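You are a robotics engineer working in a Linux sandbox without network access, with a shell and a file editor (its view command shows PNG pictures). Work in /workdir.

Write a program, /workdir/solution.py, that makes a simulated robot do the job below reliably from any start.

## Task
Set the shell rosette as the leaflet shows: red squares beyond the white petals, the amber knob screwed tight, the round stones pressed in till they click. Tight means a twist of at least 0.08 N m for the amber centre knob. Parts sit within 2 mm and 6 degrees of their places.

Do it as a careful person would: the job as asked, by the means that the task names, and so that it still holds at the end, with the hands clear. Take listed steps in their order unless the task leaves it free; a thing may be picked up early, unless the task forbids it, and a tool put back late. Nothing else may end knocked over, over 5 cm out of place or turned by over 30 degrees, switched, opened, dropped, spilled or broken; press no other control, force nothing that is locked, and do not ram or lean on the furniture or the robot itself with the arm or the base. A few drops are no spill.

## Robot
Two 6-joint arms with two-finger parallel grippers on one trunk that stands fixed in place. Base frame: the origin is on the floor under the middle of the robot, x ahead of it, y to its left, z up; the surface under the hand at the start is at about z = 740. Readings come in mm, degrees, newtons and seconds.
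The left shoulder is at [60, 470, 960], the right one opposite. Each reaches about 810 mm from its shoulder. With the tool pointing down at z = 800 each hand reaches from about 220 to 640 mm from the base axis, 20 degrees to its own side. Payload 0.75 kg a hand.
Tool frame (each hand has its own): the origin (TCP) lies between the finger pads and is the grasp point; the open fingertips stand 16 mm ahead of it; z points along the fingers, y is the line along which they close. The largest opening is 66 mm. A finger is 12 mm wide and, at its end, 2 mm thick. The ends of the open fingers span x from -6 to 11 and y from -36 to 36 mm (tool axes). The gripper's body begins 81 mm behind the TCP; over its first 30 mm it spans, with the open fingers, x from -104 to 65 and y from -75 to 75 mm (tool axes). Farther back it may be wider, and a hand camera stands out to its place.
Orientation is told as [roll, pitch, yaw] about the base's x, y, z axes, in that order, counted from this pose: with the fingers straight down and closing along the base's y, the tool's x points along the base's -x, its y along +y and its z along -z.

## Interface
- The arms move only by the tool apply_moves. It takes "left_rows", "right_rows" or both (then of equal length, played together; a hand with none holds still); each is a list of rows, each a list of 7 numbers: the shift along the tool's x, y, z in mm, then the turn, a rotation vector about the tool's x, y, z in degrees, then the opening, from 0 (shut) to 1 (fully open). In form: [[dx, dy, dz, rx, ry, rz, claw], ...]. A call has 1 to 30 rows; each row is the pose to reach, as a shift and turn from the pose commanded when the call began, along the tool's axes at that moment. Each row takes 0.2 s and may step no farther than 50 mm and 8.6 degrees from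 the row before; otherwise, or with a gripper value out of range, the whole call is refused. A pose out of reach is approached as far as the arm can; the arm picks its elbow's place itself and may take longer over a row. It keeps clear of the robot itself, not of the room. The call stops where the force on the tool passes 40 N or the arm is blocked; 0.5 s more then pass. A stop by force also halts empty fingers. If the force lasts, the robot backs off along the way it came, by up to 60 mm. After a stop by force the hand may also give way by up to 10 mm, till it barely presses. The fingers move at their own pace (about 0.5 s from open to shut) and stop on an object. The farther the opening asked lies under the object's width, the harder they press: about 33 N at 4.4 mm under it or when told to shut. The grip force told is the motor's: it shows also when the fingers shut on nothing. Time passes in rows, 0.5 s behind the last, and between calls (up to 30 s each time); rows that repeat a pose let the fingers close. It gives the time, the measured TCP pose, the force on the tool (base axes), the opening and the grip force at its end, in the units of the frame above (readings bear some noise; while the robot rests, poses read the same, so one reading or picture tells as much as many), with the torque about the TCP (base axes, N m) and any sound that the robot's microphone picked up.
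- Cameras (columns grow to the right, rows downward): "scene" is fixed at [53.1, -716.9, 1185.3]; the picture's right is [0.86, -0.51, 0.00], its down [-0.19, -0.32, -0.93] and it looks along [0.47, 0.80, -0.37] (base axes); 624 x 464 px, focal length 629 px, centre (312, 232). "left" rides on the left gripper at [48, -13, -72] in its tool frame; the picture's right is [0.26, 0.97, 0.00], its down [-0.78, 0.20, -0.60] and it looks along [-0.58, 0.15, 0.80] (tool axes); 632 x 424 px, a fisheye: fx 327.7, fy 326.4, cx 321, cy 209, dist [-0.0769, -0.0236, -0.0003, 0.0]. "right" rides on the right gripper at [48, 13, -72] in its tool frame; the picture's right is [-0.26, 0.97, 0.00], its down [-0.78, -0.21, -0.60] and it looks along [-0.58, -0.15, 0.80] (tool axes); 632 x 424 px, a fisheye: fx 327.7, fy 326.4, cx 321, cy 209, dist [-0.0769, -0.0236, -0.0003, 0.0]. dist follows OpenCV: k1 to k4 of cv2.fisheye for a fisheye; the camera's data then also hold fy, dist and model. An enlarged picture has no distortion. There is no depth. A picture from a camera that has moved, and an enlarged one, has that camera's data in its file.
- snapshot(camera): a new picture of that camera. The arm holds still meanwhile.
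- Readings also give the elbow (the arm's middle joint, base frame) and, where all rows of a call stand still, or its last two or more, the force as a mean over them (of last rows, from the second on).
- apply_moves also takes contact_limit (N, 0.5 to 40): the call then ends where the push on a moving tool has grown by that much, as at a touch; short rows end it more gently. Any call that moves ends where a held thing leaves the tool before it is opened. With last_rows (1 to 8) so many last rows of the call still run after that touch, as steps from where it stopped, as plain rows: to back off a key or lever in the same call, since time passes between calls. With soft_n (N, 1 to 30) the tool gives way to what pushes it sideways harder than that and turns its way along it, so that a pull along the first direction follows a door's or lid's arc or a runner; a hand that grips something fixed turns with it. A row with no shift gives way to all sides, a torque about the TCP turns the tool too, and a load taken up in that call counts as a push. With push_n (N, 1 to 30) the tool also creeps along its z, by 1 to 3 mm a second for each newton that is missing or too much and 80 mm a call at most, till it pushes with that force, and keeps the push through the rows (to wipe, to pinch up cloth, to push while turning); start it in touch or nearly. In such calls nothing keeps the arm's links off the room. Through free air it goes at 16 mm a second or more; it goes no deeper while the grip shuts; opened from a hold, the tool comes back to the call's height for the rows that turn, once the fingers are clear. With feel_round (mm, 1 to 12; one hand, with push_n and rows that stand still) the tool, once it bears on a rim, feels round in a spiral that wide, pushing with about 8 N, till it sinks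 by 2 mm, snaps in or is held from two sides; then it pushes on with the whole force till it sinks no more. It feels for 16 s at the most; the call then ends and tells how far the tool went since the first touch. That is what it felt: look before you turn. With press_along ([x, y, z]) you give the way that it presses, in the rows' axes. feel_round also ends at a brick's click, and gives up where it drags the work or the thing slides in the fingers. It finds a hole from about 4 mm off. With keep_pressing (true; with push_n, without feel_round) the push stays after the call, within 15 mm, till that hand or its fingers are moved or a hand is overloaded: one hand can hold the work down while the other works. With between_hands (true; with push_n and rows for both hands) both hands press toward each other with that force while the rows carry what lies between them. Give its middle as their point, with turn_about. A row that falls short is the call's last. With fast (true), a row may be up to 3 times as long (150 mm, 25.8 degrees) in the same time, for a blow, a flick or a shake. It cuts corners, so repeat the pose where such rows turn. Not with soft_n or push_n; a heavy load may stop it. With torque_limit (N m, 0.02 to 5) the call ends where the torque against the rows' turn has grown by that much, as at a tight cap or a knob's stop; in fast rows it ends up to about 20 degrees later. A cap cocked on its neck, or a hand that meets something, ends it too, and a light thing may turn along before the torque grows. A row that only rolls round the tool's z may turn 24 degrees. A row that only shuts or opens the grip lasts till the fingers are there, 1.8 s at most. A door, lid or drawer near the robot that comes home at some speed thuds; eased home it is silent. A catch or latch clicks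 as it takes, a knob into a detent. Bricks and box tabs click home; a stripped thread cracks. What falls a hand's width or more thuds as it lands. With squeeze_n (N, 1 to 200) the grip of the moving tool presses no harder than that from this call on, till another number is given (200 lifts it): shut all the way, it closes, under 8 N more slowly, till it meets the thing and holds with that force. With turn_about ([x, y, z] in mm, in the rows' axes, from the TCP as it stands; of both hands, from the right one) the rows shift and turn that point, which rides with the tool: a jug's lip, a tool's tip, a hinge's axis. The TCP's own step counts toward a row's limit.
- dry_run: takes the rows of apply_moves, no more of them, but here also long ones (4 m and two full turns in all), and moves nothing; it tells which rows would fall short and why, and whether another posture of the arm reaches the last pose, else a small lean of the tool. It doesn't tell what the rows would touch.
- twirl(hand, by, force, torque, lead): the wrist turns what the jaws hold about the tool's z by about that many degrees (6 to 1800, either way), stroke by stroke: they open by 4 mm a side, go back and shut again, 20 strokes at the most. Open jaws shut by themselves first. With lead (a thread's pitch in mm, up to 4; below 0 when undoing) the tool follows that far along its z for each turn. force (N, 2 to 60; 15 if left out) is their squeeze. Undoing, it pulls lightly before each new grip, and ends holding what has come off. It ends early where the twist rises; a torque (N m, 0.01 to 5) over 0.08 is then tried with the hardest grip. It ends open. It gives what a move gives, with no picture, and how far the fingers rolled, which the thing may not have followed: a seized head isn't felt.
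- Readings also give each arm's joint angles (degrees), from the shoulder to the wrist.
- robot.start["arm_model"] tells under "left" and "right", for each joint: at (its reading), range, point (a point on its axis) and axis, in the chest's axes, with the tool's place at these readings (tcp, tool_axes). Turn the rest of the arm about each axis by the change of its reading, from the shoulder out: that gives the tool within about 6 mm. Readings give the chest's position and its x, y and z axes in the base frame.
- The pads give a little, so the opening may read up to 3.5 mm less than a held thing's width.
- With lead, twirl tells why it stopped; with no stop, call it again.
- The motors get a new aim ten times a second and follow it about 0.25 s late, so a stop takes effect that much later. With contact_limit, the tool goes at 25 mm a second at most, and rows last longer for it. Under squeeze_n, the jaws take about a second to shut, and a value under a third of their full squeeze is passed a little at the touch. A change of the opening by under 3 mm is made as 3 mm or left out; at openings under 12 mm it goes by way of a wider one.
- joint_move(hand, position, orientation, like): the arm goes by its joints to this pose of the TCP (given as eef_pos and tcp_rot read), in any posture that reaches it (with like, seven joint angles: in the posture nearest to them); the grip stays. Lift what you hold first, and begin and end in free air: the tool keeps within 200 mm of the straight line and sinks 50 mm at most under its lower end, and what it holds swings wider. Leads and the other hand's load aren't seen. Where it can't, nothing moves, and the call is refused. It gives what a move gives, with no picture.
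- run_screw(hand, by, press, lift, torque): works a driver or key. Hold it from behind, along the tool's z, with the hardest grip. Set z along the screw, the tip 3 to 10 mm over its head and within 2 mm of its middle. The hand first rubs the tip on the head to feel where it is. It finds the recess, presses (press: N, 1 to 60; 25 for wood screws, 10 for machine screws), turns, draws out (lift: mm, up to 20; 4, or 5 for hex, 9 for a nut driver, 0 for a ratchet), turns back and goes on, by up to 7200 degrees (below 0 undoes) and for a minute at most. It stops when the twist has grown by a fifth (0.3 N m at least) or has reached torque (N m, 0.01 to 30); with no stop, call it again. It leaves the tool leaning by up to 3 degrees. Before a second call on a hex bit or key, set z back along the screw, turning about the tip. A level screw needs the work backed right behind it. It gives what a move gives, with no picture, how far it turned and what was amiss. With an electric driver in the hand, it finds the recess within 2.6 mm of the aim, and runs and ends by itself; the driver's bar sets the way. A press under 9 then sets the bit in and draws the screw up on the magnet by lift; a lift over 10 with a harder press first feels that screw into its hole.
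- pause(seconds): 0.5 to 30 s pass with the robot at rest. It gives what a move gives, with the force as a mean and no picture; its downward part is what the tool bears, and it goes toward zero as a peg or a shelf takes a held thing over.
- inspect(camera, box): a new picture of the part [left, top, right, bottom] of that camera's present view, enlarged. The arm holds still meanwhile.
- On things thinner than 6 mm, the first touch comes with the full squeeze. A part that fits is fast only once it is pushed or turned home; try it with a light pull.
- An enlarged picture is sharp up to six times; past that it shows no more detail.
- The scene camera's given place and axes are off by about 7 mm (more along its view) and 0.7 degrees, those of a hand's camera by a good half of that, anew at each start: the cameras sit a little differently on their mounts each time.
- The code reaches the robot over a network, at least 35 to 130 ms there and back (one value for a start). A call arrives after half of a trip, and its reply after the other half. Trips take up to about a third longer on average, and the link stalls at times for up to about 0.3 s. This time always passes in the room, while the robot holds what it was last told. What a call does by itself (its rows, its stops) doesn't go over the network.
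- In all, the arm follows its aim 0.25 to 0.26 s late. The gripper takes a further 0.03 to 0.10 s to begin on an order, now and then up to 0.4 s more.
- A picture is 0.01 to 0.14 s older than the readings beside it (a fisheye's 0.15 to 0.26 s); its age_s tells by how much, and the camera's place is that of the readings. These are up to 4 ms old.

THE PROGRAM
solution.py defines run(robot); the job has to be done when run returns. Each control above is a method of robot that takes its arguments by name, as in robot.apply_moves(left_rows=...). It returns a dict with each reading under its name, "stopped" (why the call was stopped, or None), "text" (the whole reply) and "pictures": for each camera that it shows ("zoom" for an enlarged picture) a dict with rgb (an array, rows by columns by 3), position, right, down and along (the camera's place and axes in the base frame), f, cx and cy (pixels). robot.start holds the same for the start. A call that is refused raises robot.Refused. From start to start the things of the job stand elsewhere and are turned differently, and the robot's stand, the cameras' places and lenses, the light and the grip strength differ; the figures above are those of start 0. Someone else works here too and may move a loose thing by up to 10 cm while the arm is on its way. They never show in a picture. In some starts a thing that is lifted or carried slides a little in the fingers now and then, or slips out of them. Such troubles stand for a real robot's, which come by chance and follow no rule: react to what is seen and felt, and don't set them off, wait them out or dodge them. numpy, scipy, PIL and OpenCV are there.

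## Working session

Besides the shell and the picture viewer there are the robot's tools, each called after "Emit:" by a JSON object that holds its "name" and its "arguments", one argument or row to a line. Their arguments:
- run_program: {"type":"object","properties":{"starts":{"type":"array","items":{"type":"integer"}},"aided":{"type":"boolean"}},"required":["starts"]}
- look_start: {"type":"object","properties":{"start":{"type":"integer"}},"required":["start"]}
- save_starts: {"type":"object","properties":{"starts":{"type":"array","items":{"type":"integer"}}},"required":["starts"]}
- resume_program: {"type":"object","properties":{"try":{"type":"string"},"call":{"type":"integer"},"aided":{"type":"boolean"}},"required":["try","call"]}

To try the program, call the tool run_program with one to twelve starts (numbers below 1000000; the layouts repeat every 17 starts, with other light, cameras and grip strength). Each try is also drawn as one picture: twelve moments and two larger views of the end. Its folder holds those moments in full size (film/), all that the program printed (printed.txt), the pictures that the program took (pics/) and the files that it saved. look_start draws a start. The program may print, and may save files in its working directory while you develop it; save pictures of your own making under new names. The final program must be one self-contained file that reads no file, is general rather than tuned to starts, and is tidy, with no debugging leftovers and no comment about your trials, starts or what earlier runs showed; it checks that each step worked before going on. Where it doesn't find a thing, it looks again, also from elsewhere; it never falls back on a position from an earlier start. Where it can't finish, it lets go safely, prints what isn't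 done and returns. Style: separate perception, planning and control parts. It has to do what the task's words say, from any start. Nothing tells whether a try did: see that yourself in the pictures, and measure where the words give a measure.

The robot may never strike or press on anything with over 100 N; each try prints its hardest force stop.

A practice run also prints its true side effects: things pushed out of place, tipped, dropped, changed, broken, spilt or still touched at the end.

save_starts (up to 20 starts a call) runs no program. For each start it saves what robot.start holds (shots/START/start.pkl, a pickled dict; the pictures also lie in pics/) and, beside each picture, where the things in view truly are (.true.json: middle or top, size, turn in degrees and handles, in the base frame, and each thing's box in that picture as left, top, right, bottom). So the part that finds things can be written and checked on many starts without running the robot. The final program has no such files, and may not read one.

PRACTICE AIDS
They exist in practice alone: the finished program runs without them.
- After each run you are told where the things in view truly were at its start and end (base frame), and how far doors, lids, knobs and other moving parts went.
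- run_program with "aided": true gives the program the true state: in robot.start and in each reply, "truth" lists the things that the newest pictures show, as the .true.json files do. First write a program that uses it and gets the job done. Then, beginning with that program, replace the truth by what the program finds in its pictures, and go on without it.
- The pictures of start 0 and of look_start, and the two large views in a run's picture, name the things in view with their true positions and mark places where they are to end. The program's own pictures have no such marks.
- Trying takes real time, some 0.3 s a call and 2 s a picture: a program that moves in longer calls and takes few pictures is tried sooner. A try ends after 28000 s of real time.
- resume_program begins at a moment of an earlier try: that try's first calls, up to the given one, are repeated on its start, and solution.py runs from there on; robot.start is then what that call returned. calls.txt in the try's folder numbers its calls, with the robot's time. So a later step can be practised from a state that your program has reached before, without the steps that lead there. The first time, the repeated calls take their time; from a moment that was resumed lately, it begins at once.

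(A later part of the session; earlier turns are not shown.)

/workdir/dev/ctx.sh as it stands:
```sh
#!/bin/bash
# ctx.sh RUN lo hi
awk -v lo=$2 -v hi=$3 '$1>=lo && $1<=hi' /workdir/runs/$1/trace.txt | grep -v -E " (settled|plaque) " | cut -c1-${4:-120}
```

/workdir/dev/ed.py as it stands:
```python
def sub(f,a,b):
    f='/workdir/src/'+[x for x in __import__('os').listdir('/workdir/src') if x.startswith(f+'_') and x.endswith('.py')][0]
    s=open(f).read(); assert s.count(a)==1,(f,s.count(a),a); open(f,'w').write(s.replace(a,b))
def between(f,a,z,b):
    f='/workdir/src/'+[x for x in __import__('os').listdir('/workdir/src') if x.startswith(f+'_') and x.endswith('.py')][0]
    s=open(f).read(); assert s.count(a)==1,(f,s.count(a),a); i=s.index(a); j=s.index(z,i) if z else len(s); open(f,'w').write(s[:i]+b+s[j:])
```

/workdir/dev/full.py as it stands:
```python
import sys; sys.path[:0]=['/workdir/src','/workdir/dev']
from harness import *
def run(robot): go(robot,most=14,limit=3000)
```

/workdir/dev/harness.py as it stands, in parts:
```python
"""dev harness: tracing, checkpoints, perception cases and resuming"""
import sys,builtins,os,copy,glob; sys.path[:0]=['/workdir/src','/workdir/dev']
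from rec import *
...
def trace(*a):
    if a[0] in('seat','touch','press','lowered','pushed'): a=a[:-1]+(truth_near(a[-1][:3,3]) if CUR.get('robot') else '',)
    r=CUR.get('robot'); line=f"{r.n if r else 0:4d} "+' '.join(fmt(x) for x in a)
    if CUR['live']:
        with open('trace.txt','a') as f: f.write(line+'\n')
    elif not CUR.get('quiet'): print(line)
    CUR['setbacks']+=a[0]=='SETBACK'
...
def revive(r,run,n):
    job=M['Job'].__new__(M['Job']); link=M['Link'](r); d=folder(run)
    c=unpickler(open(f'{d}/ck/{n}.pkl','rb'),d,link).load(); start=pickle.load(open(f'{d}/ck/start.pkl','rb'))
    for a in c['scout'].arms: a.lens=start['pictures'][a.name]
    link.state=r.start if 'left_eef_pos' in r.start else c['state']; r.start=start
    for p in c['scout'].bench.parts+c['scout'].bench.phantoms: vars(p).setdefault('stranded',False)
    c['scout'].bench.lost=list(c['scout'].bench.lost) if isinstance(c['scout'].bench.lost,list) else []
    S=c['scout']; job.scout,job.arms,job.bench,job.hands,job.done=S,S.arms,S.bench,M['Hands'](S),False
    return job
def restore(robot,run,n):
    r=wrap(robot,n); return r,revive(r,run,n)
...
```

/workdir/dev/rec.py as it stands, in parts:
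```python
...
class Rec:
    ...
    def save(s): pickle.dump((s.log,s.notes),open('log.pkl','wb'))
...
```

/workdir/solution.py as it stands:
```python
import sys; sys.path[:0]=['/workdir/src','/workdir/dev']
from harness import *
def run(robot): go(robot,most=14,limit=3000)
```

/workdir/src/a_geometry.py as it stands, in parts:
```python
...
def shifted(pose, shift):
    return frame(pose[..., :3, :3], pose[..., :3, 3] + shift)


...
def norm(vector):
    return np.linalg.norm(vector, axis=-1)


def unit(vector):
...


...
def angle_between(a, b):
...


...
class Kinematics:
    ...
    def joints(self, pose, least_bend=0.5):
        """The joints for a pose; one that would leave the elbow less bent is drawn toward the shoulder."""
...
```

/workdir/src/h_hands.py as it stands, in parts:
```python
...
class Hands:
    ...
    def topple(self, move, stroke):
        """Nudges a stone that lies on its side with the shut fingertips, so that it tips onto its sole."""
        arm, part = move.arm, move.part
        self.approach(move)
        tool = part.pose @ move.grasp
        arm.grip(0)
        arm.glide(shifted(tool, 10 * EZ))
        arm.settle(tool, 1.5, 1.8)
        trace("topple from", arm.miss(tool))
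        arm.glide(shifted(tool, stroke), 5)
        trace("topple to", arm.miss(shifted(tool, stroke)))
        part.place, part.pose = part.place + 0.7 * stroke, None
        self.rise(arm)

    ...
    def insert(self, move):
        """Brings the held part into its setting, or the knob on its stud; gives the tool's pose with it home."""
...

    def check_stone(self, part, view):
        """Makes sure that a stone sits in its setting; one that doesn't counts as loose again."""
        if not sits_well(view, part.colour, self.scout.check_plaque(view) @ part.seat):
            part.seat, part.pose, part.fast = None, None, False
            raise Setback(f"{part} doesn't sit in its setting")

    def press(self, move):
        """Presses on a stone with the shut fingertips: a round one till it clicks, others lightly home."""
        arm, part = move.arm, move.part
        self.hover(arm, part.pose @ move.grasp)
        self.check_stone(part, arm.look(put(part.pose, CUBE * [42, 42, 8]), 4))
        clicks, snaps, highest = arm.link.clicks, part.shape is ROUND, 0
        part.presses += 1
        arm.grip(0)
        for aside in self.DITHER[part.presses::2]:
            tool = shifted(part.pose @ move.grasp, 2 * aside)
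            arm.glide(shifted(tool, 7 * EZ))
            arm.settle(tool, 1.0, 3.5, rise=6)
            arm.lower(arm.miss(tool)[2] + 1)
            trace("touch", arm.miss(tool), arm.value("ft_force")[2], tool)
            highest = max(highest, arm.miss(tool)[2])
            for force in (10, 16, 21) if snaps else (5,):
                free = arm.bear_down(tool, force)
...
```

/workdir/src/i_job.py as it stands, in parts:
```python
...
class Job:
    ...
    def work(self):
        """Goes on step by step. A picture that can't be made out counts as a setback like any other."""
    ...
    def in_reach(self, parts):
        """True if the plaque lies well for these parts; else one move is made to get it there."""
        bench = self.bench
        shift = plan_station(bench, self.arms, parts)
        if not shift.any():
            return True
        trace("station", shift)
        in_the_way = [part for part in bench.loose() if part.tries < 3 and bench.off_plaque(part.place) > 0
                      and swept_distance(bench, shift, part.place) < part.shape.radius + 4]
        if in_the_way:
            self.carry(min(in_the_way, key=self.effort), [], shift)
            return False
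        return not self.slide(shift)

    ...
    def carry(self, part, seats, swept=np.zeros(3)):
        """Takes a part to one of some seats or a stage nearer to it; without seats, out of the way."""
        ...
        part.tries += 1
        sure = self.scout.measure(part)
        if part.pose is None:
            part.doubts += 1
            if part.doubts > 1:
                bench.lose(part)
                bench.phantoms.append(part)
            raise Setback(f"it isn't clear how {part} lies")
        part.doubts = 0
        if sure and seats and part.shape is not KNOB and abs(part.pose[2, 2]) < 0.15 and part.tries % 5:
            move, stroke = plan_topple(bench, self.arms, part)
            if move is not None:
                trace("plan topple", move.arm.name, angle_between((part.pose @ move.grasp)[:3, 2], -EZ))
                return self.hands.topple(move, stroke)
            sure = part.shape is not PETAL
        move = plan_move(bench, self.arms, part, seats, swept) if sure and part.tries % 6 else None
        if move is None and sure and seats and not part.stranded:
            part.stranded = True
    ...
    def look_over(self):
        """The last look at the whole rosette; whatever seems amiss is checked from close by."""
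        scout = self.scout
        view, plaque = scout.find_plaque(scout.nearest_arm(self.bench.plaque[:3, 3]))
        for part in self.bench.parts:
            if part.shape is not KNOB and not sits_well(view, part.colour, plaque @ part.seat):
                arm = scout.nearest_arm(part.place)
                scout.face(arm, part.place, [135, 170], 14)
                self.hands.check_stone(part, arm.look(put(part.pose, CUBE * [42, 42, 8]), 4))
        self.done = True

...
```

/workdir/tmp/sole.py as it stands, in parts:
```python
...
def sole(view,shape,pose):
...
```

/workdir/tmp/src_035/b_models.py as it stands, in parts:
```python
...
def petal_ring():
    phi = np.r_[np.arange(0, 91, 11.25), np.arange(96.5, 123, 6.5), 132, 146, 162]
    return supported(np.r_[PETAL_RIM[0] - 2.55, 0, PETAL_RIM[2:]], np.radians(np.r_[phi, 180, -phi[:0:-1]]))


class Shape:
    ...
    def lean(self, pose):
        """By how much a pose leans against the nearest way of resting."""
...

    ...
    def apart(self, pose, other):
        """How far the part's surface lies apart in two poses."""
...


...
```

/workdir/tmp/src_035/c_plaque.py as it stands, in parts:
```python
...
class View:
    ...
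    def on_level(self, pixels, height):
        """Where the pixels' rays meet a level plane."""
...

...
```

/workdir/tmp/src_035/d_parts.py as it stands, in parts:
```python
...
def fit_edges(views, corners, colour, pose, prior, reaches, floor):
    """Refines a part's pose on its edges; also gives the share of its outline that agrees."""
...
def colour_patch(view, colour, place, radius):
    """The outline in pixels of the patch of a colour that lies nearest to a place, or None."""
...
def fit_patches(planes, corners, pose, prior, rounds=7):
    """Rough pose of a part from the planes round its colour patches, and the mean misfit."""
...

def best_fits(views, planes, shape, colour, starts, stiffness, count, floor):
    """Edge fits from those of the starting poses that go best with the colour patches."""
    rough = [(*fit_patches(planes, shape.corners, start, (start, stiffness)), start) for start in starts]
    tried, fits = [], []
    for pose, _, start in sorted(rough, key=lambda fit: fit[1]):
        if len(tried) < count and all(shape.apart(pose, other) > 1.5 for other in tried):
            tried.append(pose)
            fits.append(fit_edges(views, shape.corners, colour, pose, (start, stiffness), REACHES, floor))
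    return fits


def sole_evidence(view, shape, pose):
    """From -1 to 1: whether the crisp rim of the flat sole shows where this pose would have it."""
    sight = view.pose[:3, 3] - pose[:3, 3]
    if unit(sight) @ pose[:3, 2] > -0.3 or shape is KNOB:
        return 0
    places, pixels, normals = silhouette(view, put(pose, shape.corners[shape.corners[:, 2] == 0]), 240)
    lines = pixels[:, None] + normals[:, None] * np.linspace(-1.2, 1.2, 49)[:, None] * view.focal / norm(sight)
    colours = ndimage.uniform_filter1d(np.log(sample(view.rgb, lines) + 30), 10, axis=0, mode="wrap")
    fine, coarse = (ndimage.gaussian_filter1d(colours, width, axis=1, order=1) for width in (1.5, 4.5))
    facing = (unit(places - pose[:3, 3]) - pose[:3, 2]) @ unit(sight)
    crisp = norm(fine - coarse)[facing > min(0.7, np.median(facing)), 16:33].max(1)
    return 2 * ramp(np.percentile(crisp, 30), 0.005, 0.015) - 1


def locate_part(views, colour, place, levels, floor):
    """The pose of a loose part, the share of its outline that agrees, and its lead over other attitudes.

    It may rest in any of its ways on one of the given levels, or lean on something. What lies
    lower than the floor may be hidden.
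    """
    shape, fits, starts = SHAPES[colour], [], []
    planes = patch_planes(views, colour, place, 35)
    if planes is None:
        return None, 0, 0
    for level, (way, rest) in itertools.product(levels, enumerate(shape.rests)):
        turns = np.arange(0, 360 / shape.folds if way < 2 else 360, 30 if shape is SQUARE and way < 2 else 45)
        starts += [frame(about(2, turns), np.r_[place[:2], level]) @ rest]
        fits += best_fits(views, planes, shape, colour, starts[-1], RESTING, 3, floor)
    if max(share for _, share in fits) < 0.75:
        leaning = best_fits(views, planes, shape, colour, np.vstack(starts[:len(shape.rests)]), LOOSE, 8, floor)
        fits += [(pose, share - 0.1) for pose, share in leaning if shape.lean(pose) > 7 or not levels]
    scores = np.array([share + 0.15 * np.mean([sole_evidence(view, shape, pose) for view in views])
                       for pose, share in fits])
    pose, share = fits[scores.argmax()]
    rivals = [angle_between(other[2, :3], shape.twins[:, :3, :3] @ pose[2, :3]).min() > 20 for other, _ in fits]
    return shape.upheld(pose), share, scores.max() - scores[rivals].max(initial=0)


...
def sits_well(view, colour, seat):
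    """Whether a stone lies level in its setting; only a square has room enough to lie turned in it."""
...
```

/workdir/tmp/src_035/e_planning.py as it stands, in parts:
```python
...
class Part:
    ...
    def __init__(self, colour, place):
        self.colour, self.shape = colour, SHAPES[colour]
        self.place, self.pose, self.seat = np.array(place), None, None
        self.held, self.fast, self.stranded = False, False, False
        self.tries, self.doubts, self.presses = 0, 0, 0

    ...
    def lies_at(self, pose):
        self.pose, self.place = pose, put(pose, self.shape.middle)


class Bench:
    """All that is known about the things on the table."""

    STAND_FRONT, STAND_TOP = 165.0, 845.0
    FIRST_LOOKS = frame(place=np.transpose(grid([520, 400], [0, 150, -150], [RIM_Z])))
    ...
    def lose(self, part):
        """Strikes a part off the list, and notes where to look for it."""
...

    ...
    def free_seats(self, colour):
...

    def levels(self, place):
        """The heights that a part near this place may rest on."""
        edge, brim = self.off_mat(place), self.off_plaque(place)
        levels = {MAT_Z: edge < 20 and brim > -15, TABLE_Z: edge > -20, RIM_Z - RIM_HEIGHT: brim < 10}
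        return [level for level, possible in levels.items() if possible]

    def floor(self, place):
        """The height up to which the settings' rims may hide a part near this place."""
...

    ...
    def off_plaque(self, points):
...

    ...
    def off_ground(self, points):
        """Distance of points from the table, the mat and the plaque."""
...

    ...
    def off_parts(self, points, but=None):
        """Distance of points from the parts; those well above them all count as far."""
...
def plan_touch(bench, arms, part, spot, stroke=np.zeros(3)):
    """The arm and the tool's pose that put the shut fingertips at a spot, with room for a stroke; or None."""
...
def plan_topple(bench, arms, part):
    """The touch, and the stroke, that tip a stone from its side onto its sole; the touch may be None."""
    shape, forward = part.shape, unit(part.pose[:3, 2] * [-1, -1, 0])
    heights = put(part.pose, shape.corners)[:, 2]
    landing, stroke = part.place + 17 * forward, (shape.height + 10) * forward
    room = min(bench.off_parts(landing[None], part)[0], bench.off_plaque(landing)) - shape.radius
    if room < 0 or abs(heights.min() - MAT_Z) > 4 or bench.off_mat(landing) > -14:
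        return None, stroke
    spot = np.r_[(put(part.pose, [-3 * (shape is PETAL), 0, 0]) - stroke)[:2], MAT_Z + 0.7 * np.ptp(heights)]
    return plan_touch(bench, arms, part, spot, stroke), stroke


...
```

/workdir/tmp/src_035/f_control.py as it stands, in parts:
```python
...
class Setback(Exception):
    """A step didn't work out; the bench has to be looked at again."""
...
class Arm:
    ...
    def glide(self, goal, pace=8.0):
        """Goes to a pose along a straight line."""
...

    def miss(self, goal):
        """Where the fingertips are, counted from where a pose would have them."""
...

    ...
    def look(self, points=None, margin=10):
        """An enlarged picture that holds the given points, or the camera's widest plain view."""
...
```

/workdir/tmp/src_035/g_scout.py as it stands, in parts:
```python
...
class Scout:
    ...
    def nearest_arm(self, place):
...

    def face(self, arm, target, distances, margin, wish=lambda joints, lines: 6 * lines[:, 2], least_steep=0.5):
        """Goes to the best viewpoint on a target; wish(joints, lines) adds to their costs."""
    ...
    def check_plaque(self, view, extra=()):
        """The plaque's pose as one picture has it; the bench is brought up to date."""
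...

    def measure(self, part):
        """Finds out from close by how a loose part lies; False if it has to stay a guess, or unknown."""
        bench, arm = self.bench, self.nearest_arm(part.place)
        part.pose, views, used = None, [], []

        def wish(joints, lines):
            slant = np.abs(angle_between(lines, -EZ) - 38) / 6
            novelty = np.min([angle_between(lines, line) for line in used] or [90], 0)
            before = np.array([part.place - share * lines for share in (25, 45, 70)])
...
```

```bash
cd /workdir && cat > /tmp/e.py <<'E'
import sys; sys.path.insert(0,'/workdir/dev')
from ed import *
sub('b','PETAL_RIM[0] - 2.55','PETAL_RIM[0] - 2.4')
between('d','def best_fits(','def sole_evidence','''def best_fits(views, planes, shape, colour, starts, stiffness, count, floor):
    """Edge fits from those of the starting poses that go best with the colour patches.

    The height is set freer in the end, as the camera's own height is known only to a few millimetres.
    """
    rough = [(*fit_patches(planes, shape.corners, start, (start, stiffness)), start) for start in starts]
    tried, fits, freer = [], [], stiffness * [1, 1, 0.15, 1, 1, 1]
    for pose, _, start in sorted(rough, key=lambda fit: fit[1]):
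        if len(tried) < count and all(shape.apart(pose, other) > 1.5 for other in tried):
            tried.append(pose)
            pose, _ = fit_edges(views, shape.corners, colour, pose, (start, stiffness), REACHES[:4], floor)
            fits.append(fit_edges(views, shape.corners, colour, pose, (start, freer), REACHES[3:], floor))
    return fits


''')
sub('d','share + 0.15 * np.mean([sole','share + 0.2 * np.mean([sole')
sub('e','self.tries, self.doubts, self.presses = 0, 0, 0','self.tries, self.doubts, self.presses, self.shunts = 0, 0, 0, 0')
sub('e','''        self.pose, self.place = pose, put(pose, self.shape.middle)
''','''        self.pose, self.place = pose, put(pose, self.shape.middle)

    def sits_in(self, view, plaque):
        """Whether a picture shows this stone set; one that has clicked in only has to be there."""
        check = shows_colour if self.fast and self.shape is ROUND else sits_well
        return check(view, self.colour, plaque @ self.seat)
''')
sub('e','''    def levels(self, place):''','''    def seat_under(self, part):
        """The free seat that a round stone already stands in, or None."""
        if part.shape is not ROUND or angle_between(part.pose[:3, 2], EZ) > 4:
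            return None
        misses = [(seat, (self.plaque @ seat - part.pose)[:3, 3]) for seat in self.free_seats(part.colour)]
        return next((seat for seat, miss in misses if norm(miss[:2]) < 3.5 and abs(miss[2]) < 4), None)

    def levels(self, place):''')
sub('e','''    spot = np.r_[(put(part.pose, [-3 * (shape is PETAL), 0, 0]) - stroke)[:2], MAT_Z + 0.7 * np.ptp(heights)]
    return plan_touch(bench, arms, part, spot, stroke), stroke''','''    spot = np.r_[(put(part.pose, [-3 * (shape is PETAL), 0, 0]) - stroke)[:2], MAT_Z + 0.35 * np.ptp(heights)]
    return plan_touch(bench, arms, part, spot, stroke), stroke''')
sub('e','part.place + 17 * forward, (shape.height + 10) * forward','part.place + 17 * forward, (shape.height + 10) * forward + 12 * EZ')
sub('h','''        """Nudges a stone that lies on its side with the shut fingertips, so that it tips onto its sole."""''',
'''        """Strokes a stone that lies on its side forward and up with the shut fingertips, to tip it onto its sole."""''')
sub('h','''        arm.glide(shifted(tool, stroke), 5)
''','''        arm.glide(shifted(tool, stroke * [0.25, 0.25, 0]), 5)
        arm.glide(shifted(tool, stroke), 5)
''')
sub('h','part.place + 0.7 * stroke, None','part.place + stroke * [0.7, 0.7, 0], None')
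between('h','    def check_stone(','    def press(','')
sub('h','''        self.check_stone(part, arm.look(put(part.pose, CUBE * [42, 42, 8]), 4))
''','''        if not self.scout.sees_set(arm, part):
            part.seat, part.pose = None, None
            raise Setback(f"{part} doesn't sit in its setting")
''')
between('g','    def measure(self, part):',None,'''    def close_in(self, arm, part, used):
        """Goes to a slanting viewpoint near a part, and adds its sight line to the used ones; False if it can't."""
        bench = self.bench

        def wish(joints, lines):
            slant = np.abs(angle_between(lines, -EZ) - 38) / 6
            novelty = np.min([angle_between(lines, line) for line in used] or [90], 0)
            before = np.array([part.place - share * lines for share in (25, 45, 70)])
            clear = np.minimum(bench.off_ground(before), bench.off_parts(before, part)).min(0)
            variety = part.tries * np.sin(part.tries * joints[:, 5])
            return slant - np.minimum(novelty, 60) / 12 + 3 * (clear < 8) + variety

        there = self.face(arm, part.place, [135, 170], 14, wish)
        used.append(unit(part.place - (arm.pose() @ arm.eye)[:3, 3]))
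        return there

    def sees_set(self, arm, part):
        """Whether a stone is seen to sit in its setting, from where the arm is."""
        view = arm.look(put(part.pose, CUBE * [42, 42, 8]), 4)
        return part.sits_in(view, self.check_plaque(view))

    def measure(self, part):
        """Finds out from close by how a loose part lies; False if it has to stay a guess, or unknown."""
        bench, arm = self.bench, self.nearest_arm(part.place)
        part.pose, views, used = None, [], []
        set_mates = [mate for mate in bench.parts if mate.seat is not None and mate.colour == part.colour]
        while len(used) < 4 and self.close_in(arm, part, used):
            views.insert(0, arm.look(part.place + CUBE * (part.shape.radius + 4), 4))
            patch = colour_patch(views[0], part.colour, part.place, 35)
            if patch is None:
                trace("measure: no patch")
                if len(views) == 1 and len(used) > 1:
                    break
                views = []
                continue
            pose, share, lead = locate_part(views[:3], part.colour, part.place, bench.levels(part.place),
                                            bench.floor(part.place))
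            trace("measure", part.colour, len(views), share, lead, *(() if pose is None else (pose[:3, 3], pose[2, :3], part.shape.lean(pose))))
            if share < 0.45:
                if part.pose is None:
                    part.place = views[0].on_level(patch.mean(0), part.place[2])
                views = views[:int(share > 0.3)]
                continue
            part.lies_at(pose)
            if any(norm(mate.place - part.place) < 10 for mate in set_mates):
                break
            if len(views) > 2 or lead > 0.12 and (len(views) > 1 or part.shape.lean(pose) < 4):
                return True
        else:
            return False
        bench.lose(part)
        raise Setback(f"{part} isn't where it was seen")
''')
sub('i','''if part.tries < 3 and bench.off_plaque(part.place) > 0''','''if part.shunts < 4 and bench.off_plaque(part.place) > 0''')
sub('i','''            self.carry(min(in_the_way, key=self.effort), [], shift)
''','''            part = min(in_the_way, key=self.effort)
            part.shunts += 1
            self.carry(part, [], shift)
''')
sub('i','''        part.doubts = 0
        if sure and seats and part.shape''','''        part.doubts, part.seat = 0, bench.seat_under(part)
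        if part.seat is not None:
            return part.lies_at(bench.plaque @ part.seat)
        if sure and seats and part.shape''')
between('i','''            if part.shape is not KNOB and not sits_well(''','''        self.done = True''','''            if part.shape is not KNOB and not part.sits_in(view, plaque):
                arm, used = scout.nearest_arm(part.place), []
                if not any(scout.close_in(arm, part, used) and scout.sees_set(arm, part) for _ in range(2)):
                    part.seat, part.pose, part.fast = None, None, False
                    raise Setback(f"{part} doesn't sit in its setting")
''')
E
python3 /tmp/e.py && sed -i "s/vars(p).setdefault('stranded',False)/vars(p).setdefault('stranded',False); vars(p).setdefault('shunts',0)/" dev/harness.py && sed -i 's/^for name in (.refit_part.*/&/' dev/harness.py && grep -n "shunts" dev/harness.py; bash dev/ctx.sh 036_start51 600 720 130
```

```text
79:    for p in c['scout'].bench.parts+c['scout'].bench.phantoms: vars(p).setdefault('stranded',False); vars(p).setdefault('shunts',0)
 603 touch [0.5 0.1 1.4] 5.80 TRUE z 779 tilt 1
 604 !! snap 
 604 press 10 [-0.3 0.6 -0.5] 12.70 TRUE z 777 tilt 4
 606 ==== teal [342.6 -66.9 760.7] 2 1
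 611 measure teal 1 0.78 0.54 [345.3 -70.1 760.3] [1.0 0.0 0.0] 0.00
 611 plan topple right 0.00
 613 pick refit [0.0 0.4 0.2 -0.0 -0.0 -0.2] 0.94
 617 topple from [0.4 0.2 -0.1]
 618 topple to [-0.1 0.7 0.1]
 619 ==== teal [354.8 -74.9 760.5] 3 1
 621 measure teal 1 0.93 0.78 [360.7 -71.7 760.3] [1.0 0.0 -0.0] 0.00
 621 plan topple right 0.00
 623 pick refit [0.2 -0.2 0.1 -0.0 -0.0 -0.1] 0.95
 627 topple from [-0.3 -0.1 -1.0]
 628 topple to [0.2 0.1 0.0]
 629 ==== teal [370.5 -76.7 760.5] 4 1
 631 measure teal 1 0.70 0.47 [375.3 -79.3 760.3] [1.0 0.0 -0.0] 0.00
 631 plan right False tilt 40.00 41.00
 634 pick refit [-0.0 0.1 0.0 0.0 0.0 -2.0] 0.95
 637 shut 19.20 20.90 [1.0 0.3 0.8]
 640 in hand [0.4 -0.0 0.4 -0.0 1.4 0.0] 0.85
 642 down [-0.1 -0.1 -0.5]
 645 ==== teal [349.5 -67.8 757.8] 5 1
 647 measure teal 1 0.90 0.49 [349.9 -67.9 749.5] [0.0 0.0 1.0] 0.01
 647 station [-72.0 -64.0 0.0]
 647 ==== blue [390.1 -95.2 757.7] 0 0
 649 measure blue 1 0.92 0.36 [390.0 -96.4 749.9] [0.0 0.0 1.0] 0.00
 649 plan right False tilt 0.00 0.00
 651 pick refit [-0.4 0.3 0.0 0.0 -0.0 -0.1] 0.95
 654 shut 17.00 17.90 [1.0 0.8 0.3]
 657 in hand [-1.2 0.0 0.4 -0.0 -0.3 0.0] 0.94
 659 down [-0.8 -2.3 -0.6]
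 662 station [-72.0 -64.0 0.0]
 662 ==== drag [-72.0 -64.0 0.0] left 5.00
 671 shut 26.60 28 [0.5 -0.4 0.2]
 674 dragged [-6.1 -5.0 0.5] 26.60 [-5.2 9.1 -4.1]
 679 ==== teal [349.9 -67.9 756.3] 6 1
 684 measure teal 1 0.97 0.28 [366.4 -78.7 770.0] [0.0 0.0 1.0] 0.00
 684 plan right True tilt 0.00 0.00
 686 pick refit [-0.2 -0.6 0.2 -0.0 -0.0 -0.1] 0.92
 690 shut 19.20 20.90 [0.2 0.5 -0.3]
 692 !! pop 
 693 in hand [1.0 -0.2 -0.2 0.0 1.8 -0.0] 0.84
 715 in hand [-0.5 -0.1 1.5 0.0 1.9 -0.0] 0.85
 717 down [-0.3 -1.6 -0.8]
```

```bash
cd /workdir && cat > /tmp/e.py <<'E'
import sys; sys.path.insert(0,'/workdir/dev')
from ed import *
sub('h','''        if not self.scout.sees_set(arm, part):
''','''        part.presses += 1
        if not self.scout.sees_set(arm, part) and part.presses == 1:
''')
sub('h','''part.shape is ROUND, 0
        part.presses += 1
''','''part.shape is ROUND, 0
''')
E
python3 /tmp/e.py && cat > dev/steps.py <<'E'
import sys; sys.path[:0]=['/workdir/src','/workdir/dev']
from harness import *
RUN,N,STEPS='036_start43',355,3
def run(robot):
    r,job=restore(robot,RUN,N); job.MOST_STEPS=STEPS
    try: job.work()
    finally: r.save(); print(''.join(l for l in open('trace.txt') if ' settled' not in l and ' plaque ' not in l))
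E
cp dev/steps.py solution.py; ls runs/036_start43/ck | sort -n | tr '\n' ' '; ls runs/036_start48/ck | sort -n | tr '\n' ' '; head -c 600 runs/036_start43/calls.txt
```

```text
start.pkl 88.pkl 112.pkl 124.pkl 146.pkl 173.pkl 280.pkl 297.pkl 306.pkl 328.pkl 337.pkl 355.pkl 364.pkl 373.pkl 382.pkl 384.pkl 393.pkl 411.pkl 420.pkl 439.pkl 448.pkl 465.pkl 474.pkl 492.pkl 501.pkl 521.pkl 544.pkl 553.pkl 574.pkl 597.pkl 623.pkl 648.pkl 658.pkl 678.pkl 694.pkl 714.pkl 724.pkl 741.pkl 753.pkl 775.pkl 784.pkl 802.pkl 811.pkl 828.pkl 837.pkl 860.pkl 878.pkl 890.pkl 903.pkl 909.pkl 934.pkl 947.pkl 955.pkl 990.pkl 1007.pkl 1021.pkl 1027.pkl 1036.pkl 1038.pkl 1042.pkl 1058.pkl 1074.pkl 1083.pkl 1102.pkl 1112.pkl 1121.pkl 1137.pkl 1155.pkl 1165.pkl 1181.pkl 1189.pkl 1197.pkl 1199.pkl 1225.pkl 1234.pkl 1243.pkl 1252.pkl 1268.pkl 1270.pkl 1285.pkl 1309.pkl 1318.pkl 1334.pkl 1345.pkl 1368.pkl 1391.pkl 1406.pkl 1423.pkl 1438.pkl 1455.pkl 1464.pkl 1481.pkl 1490.pkl 1500.pkl start.pkl 94.pkl 109.pkl 126.pkl 150.pkl 254.pkl 272.pkl 282.pkl 301.pkl 310.pkl 332.pkl 341.pkl 364.pkl 374.pkl 394.pkl 403.pkl 420.pkl 437.pkl 446.pkl 465.pkl 474.pkl 496.pkl 507.pkl 529.pkl 548.pkl 558.pkl 577.pkl 586.pkl 611.pkl 620.pkl 638.pkl 655.pkl 676.pkl 688.pkl 704.pkl 713.pkl 729.pkl 738.pkl 747.pkl 767.pkl 778.pkl 797.pkl 806.pkl 825.pkl 837.pkl 856.pkl 865.pkl 884.pkl 1 0.8 s joint_move
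2 7.4 s apply_moves
3 8.6 s apply_moves
4 9.4 s joint_move
5 16.0 s apply_moves
6 17.0 s apply_moves
7 21.4 s apply_moves
8 24.9 s apply_moves
9 25.0 s inspect
10 25.4 s inspect
11 31.0 s apply_moves
12 36.4 s apply_moves
13 41.6 s apply_moves
14 42.6 s apply_moves
15 42.7 s inspect
16 43.1 s inspect
17 48.9 s apply_moves
18 49.0 s inspect
19 52.9 s apply_moves
20 53.0 s inspect
21 57.0 s apply_moves
22 57.1 s inspect
23 60.7 s apply_moves
24 60.8 s inspect
25 67.4 s apply_moves
26 70.8 s apply_moves
27 70.8 s inspect
28 74.9 s apply_moves
29 75.0 s inspect
30 81.2 s apply_m
```

Emit:
{"name": "resume_program", "arguments": {
  "try": "036_start43",
  "call": 355,
  "aided": true
}}

```text
start 43: the program ran to its end; ended at 854 s after 44 calls; force stops 0; side effects: none; picture: runs/037_start43/film.png
truly, at the start (base frame, mm): round plaque middle [487.0, 22.0, 764.0], turned -89.0 degrees; white shell petal middle [414.0, 357.0, 747.0], turned 15.0 degrees; red square stone middle [507.0, -184.0, 757.0], turned 124.0 degrees; pink shell petal middle [395.0, 200.0, 757.0], turned -9.0 degrees; blue square stone middle [365.0, -114.0, 757.0], turned 50.0 degrees; white shell petal middle [357.0, 260.0, 757.0], turned 31.0 degrees; red square stone middle [387.0, -167.0, 757.0], turned 172.0 degrees; pink shell petal middle [545.0, 202.0, 757.0], turned -1.0 degrees; blue square stone middle [567.0, -124.0, 757.0], turned 35.0 degrees; white shell petal middle [578.0, 269.0, 757.0], turned 124.0 degrees; red square stone middle [571.0, -260.0, 757.0], turned 164.0 degrees; pink shell petal middle [468.0, 183.0, 757.0], turned 142.0 degrees; blue square stone middle [504.0, -137.0, 757.0], turned 127.0 degrees; teal round stone middle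 [287.0, 172.0, 757.0], turned 143.0 degrees; teal round stone middle [320.0, 98.0, 757.0], turned 83.0 degrees; teal round stone middle [277.0, 35.0, 752.0], turned 31.0 degrees
truly, at the end (base frame, mm): round plaque middle [439.0, 66.0, 764.0], turned -91.0 degrees; white shell petal middle [482.0, 66.0, 777.0], turned -1.0 degrees; red square stone middle [506.0, -184.0, 757.0], turned 124.0 degrees; pink shell petal middle [395.0, 201.0, 757.0], turned -9.0 degrees; blue square stone middle [364.0, -113.0, 757.0], turned 50.0 degrees; white shell petal middle [419.0, 104.0, 777.0], turned 119.0 degrees; red square stone middle [387.0, -166.0, 757.0], turned 172.0 degrees; pink shell petal middle [545.0, 203.0, 757.0], turned -1.0 degrees; blue square stone middle [566.0, -123.0, 757.0], turned 35.0 degrees; white shell petal middle [417.0, 30.0, 777.0], turned -121.0 degrees; red square stone middle [571.0, -259.0, 757.0], turned 164.0 degrees; pink shell petal middle [474.0, 238.0, 757.0], turned 151.0 degrees; teal round stone middle [287.0, 173.0, 757.0], turned 143.0 degrees; teal round stone middle [320.0, 98.0, 757.0], turned 83.0 degrees; teal round stone middle [276.0, 35.0, 751.0], turned 30.0 degrees; teal round stone middle [327.0, 19.0, 757.0], turned -89.0 degrees
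 355 ==== white [386.5 298.9 762.6] 1 1
 357 measure white 1 0.91 0.45 [381.9 289.9 761.4] [0.1 1.0 0.0] 0.02
 357 plan topple left 0.00
 359 pick refit [-0.7 0.3 -0.5 0.0 0.0 0.1] 0.95
 362 topple from [-0.2 -0.1 0.3]
 364 topple to [-0.5 0.5 -0.1]
 365 ==== white [375.9 280.9 761.0] 2 1
 367 measure white 1 0.98 0.25 [375.1 283.5 750.6] [-0.0 0.0 1.0] 0.00
 367 plan left True tilt 10.00 10.00
 369 pick refit [0.0 0.1 -0.1 0.0 -0.0 0.0] 0.97
 373 shut 20.60 22.70 [0.2 0.4 0.6]
 377 in hand [0.4 0.0 -0.6 -0.0 0.2 0.0] 0.94
 377 as held [-46.4 54.4 54.7 8.3 64.0 131.8] [0.6] -0.28 0.71
 385 lowered [0.0 0.5 0.7] 3.30 TRUE z 778 tilt 1
 388 ==== press left 5.00
 390 seat white [-0.3 -0.0 0.5 -0.7 -0.8 0.1] 0.59 TRUE z 777 tilt 0
 396 touch [-0.3 0.9 0.3] 5.60 TRUE z 777 tilt 0
 397 press 5 [-0.1 0.8 0.0] 12.70 TRUE z 777 tilt 0
```

```bash
cd /workdir && cp dev/full.py solution.py
```

```text
(no output)
```

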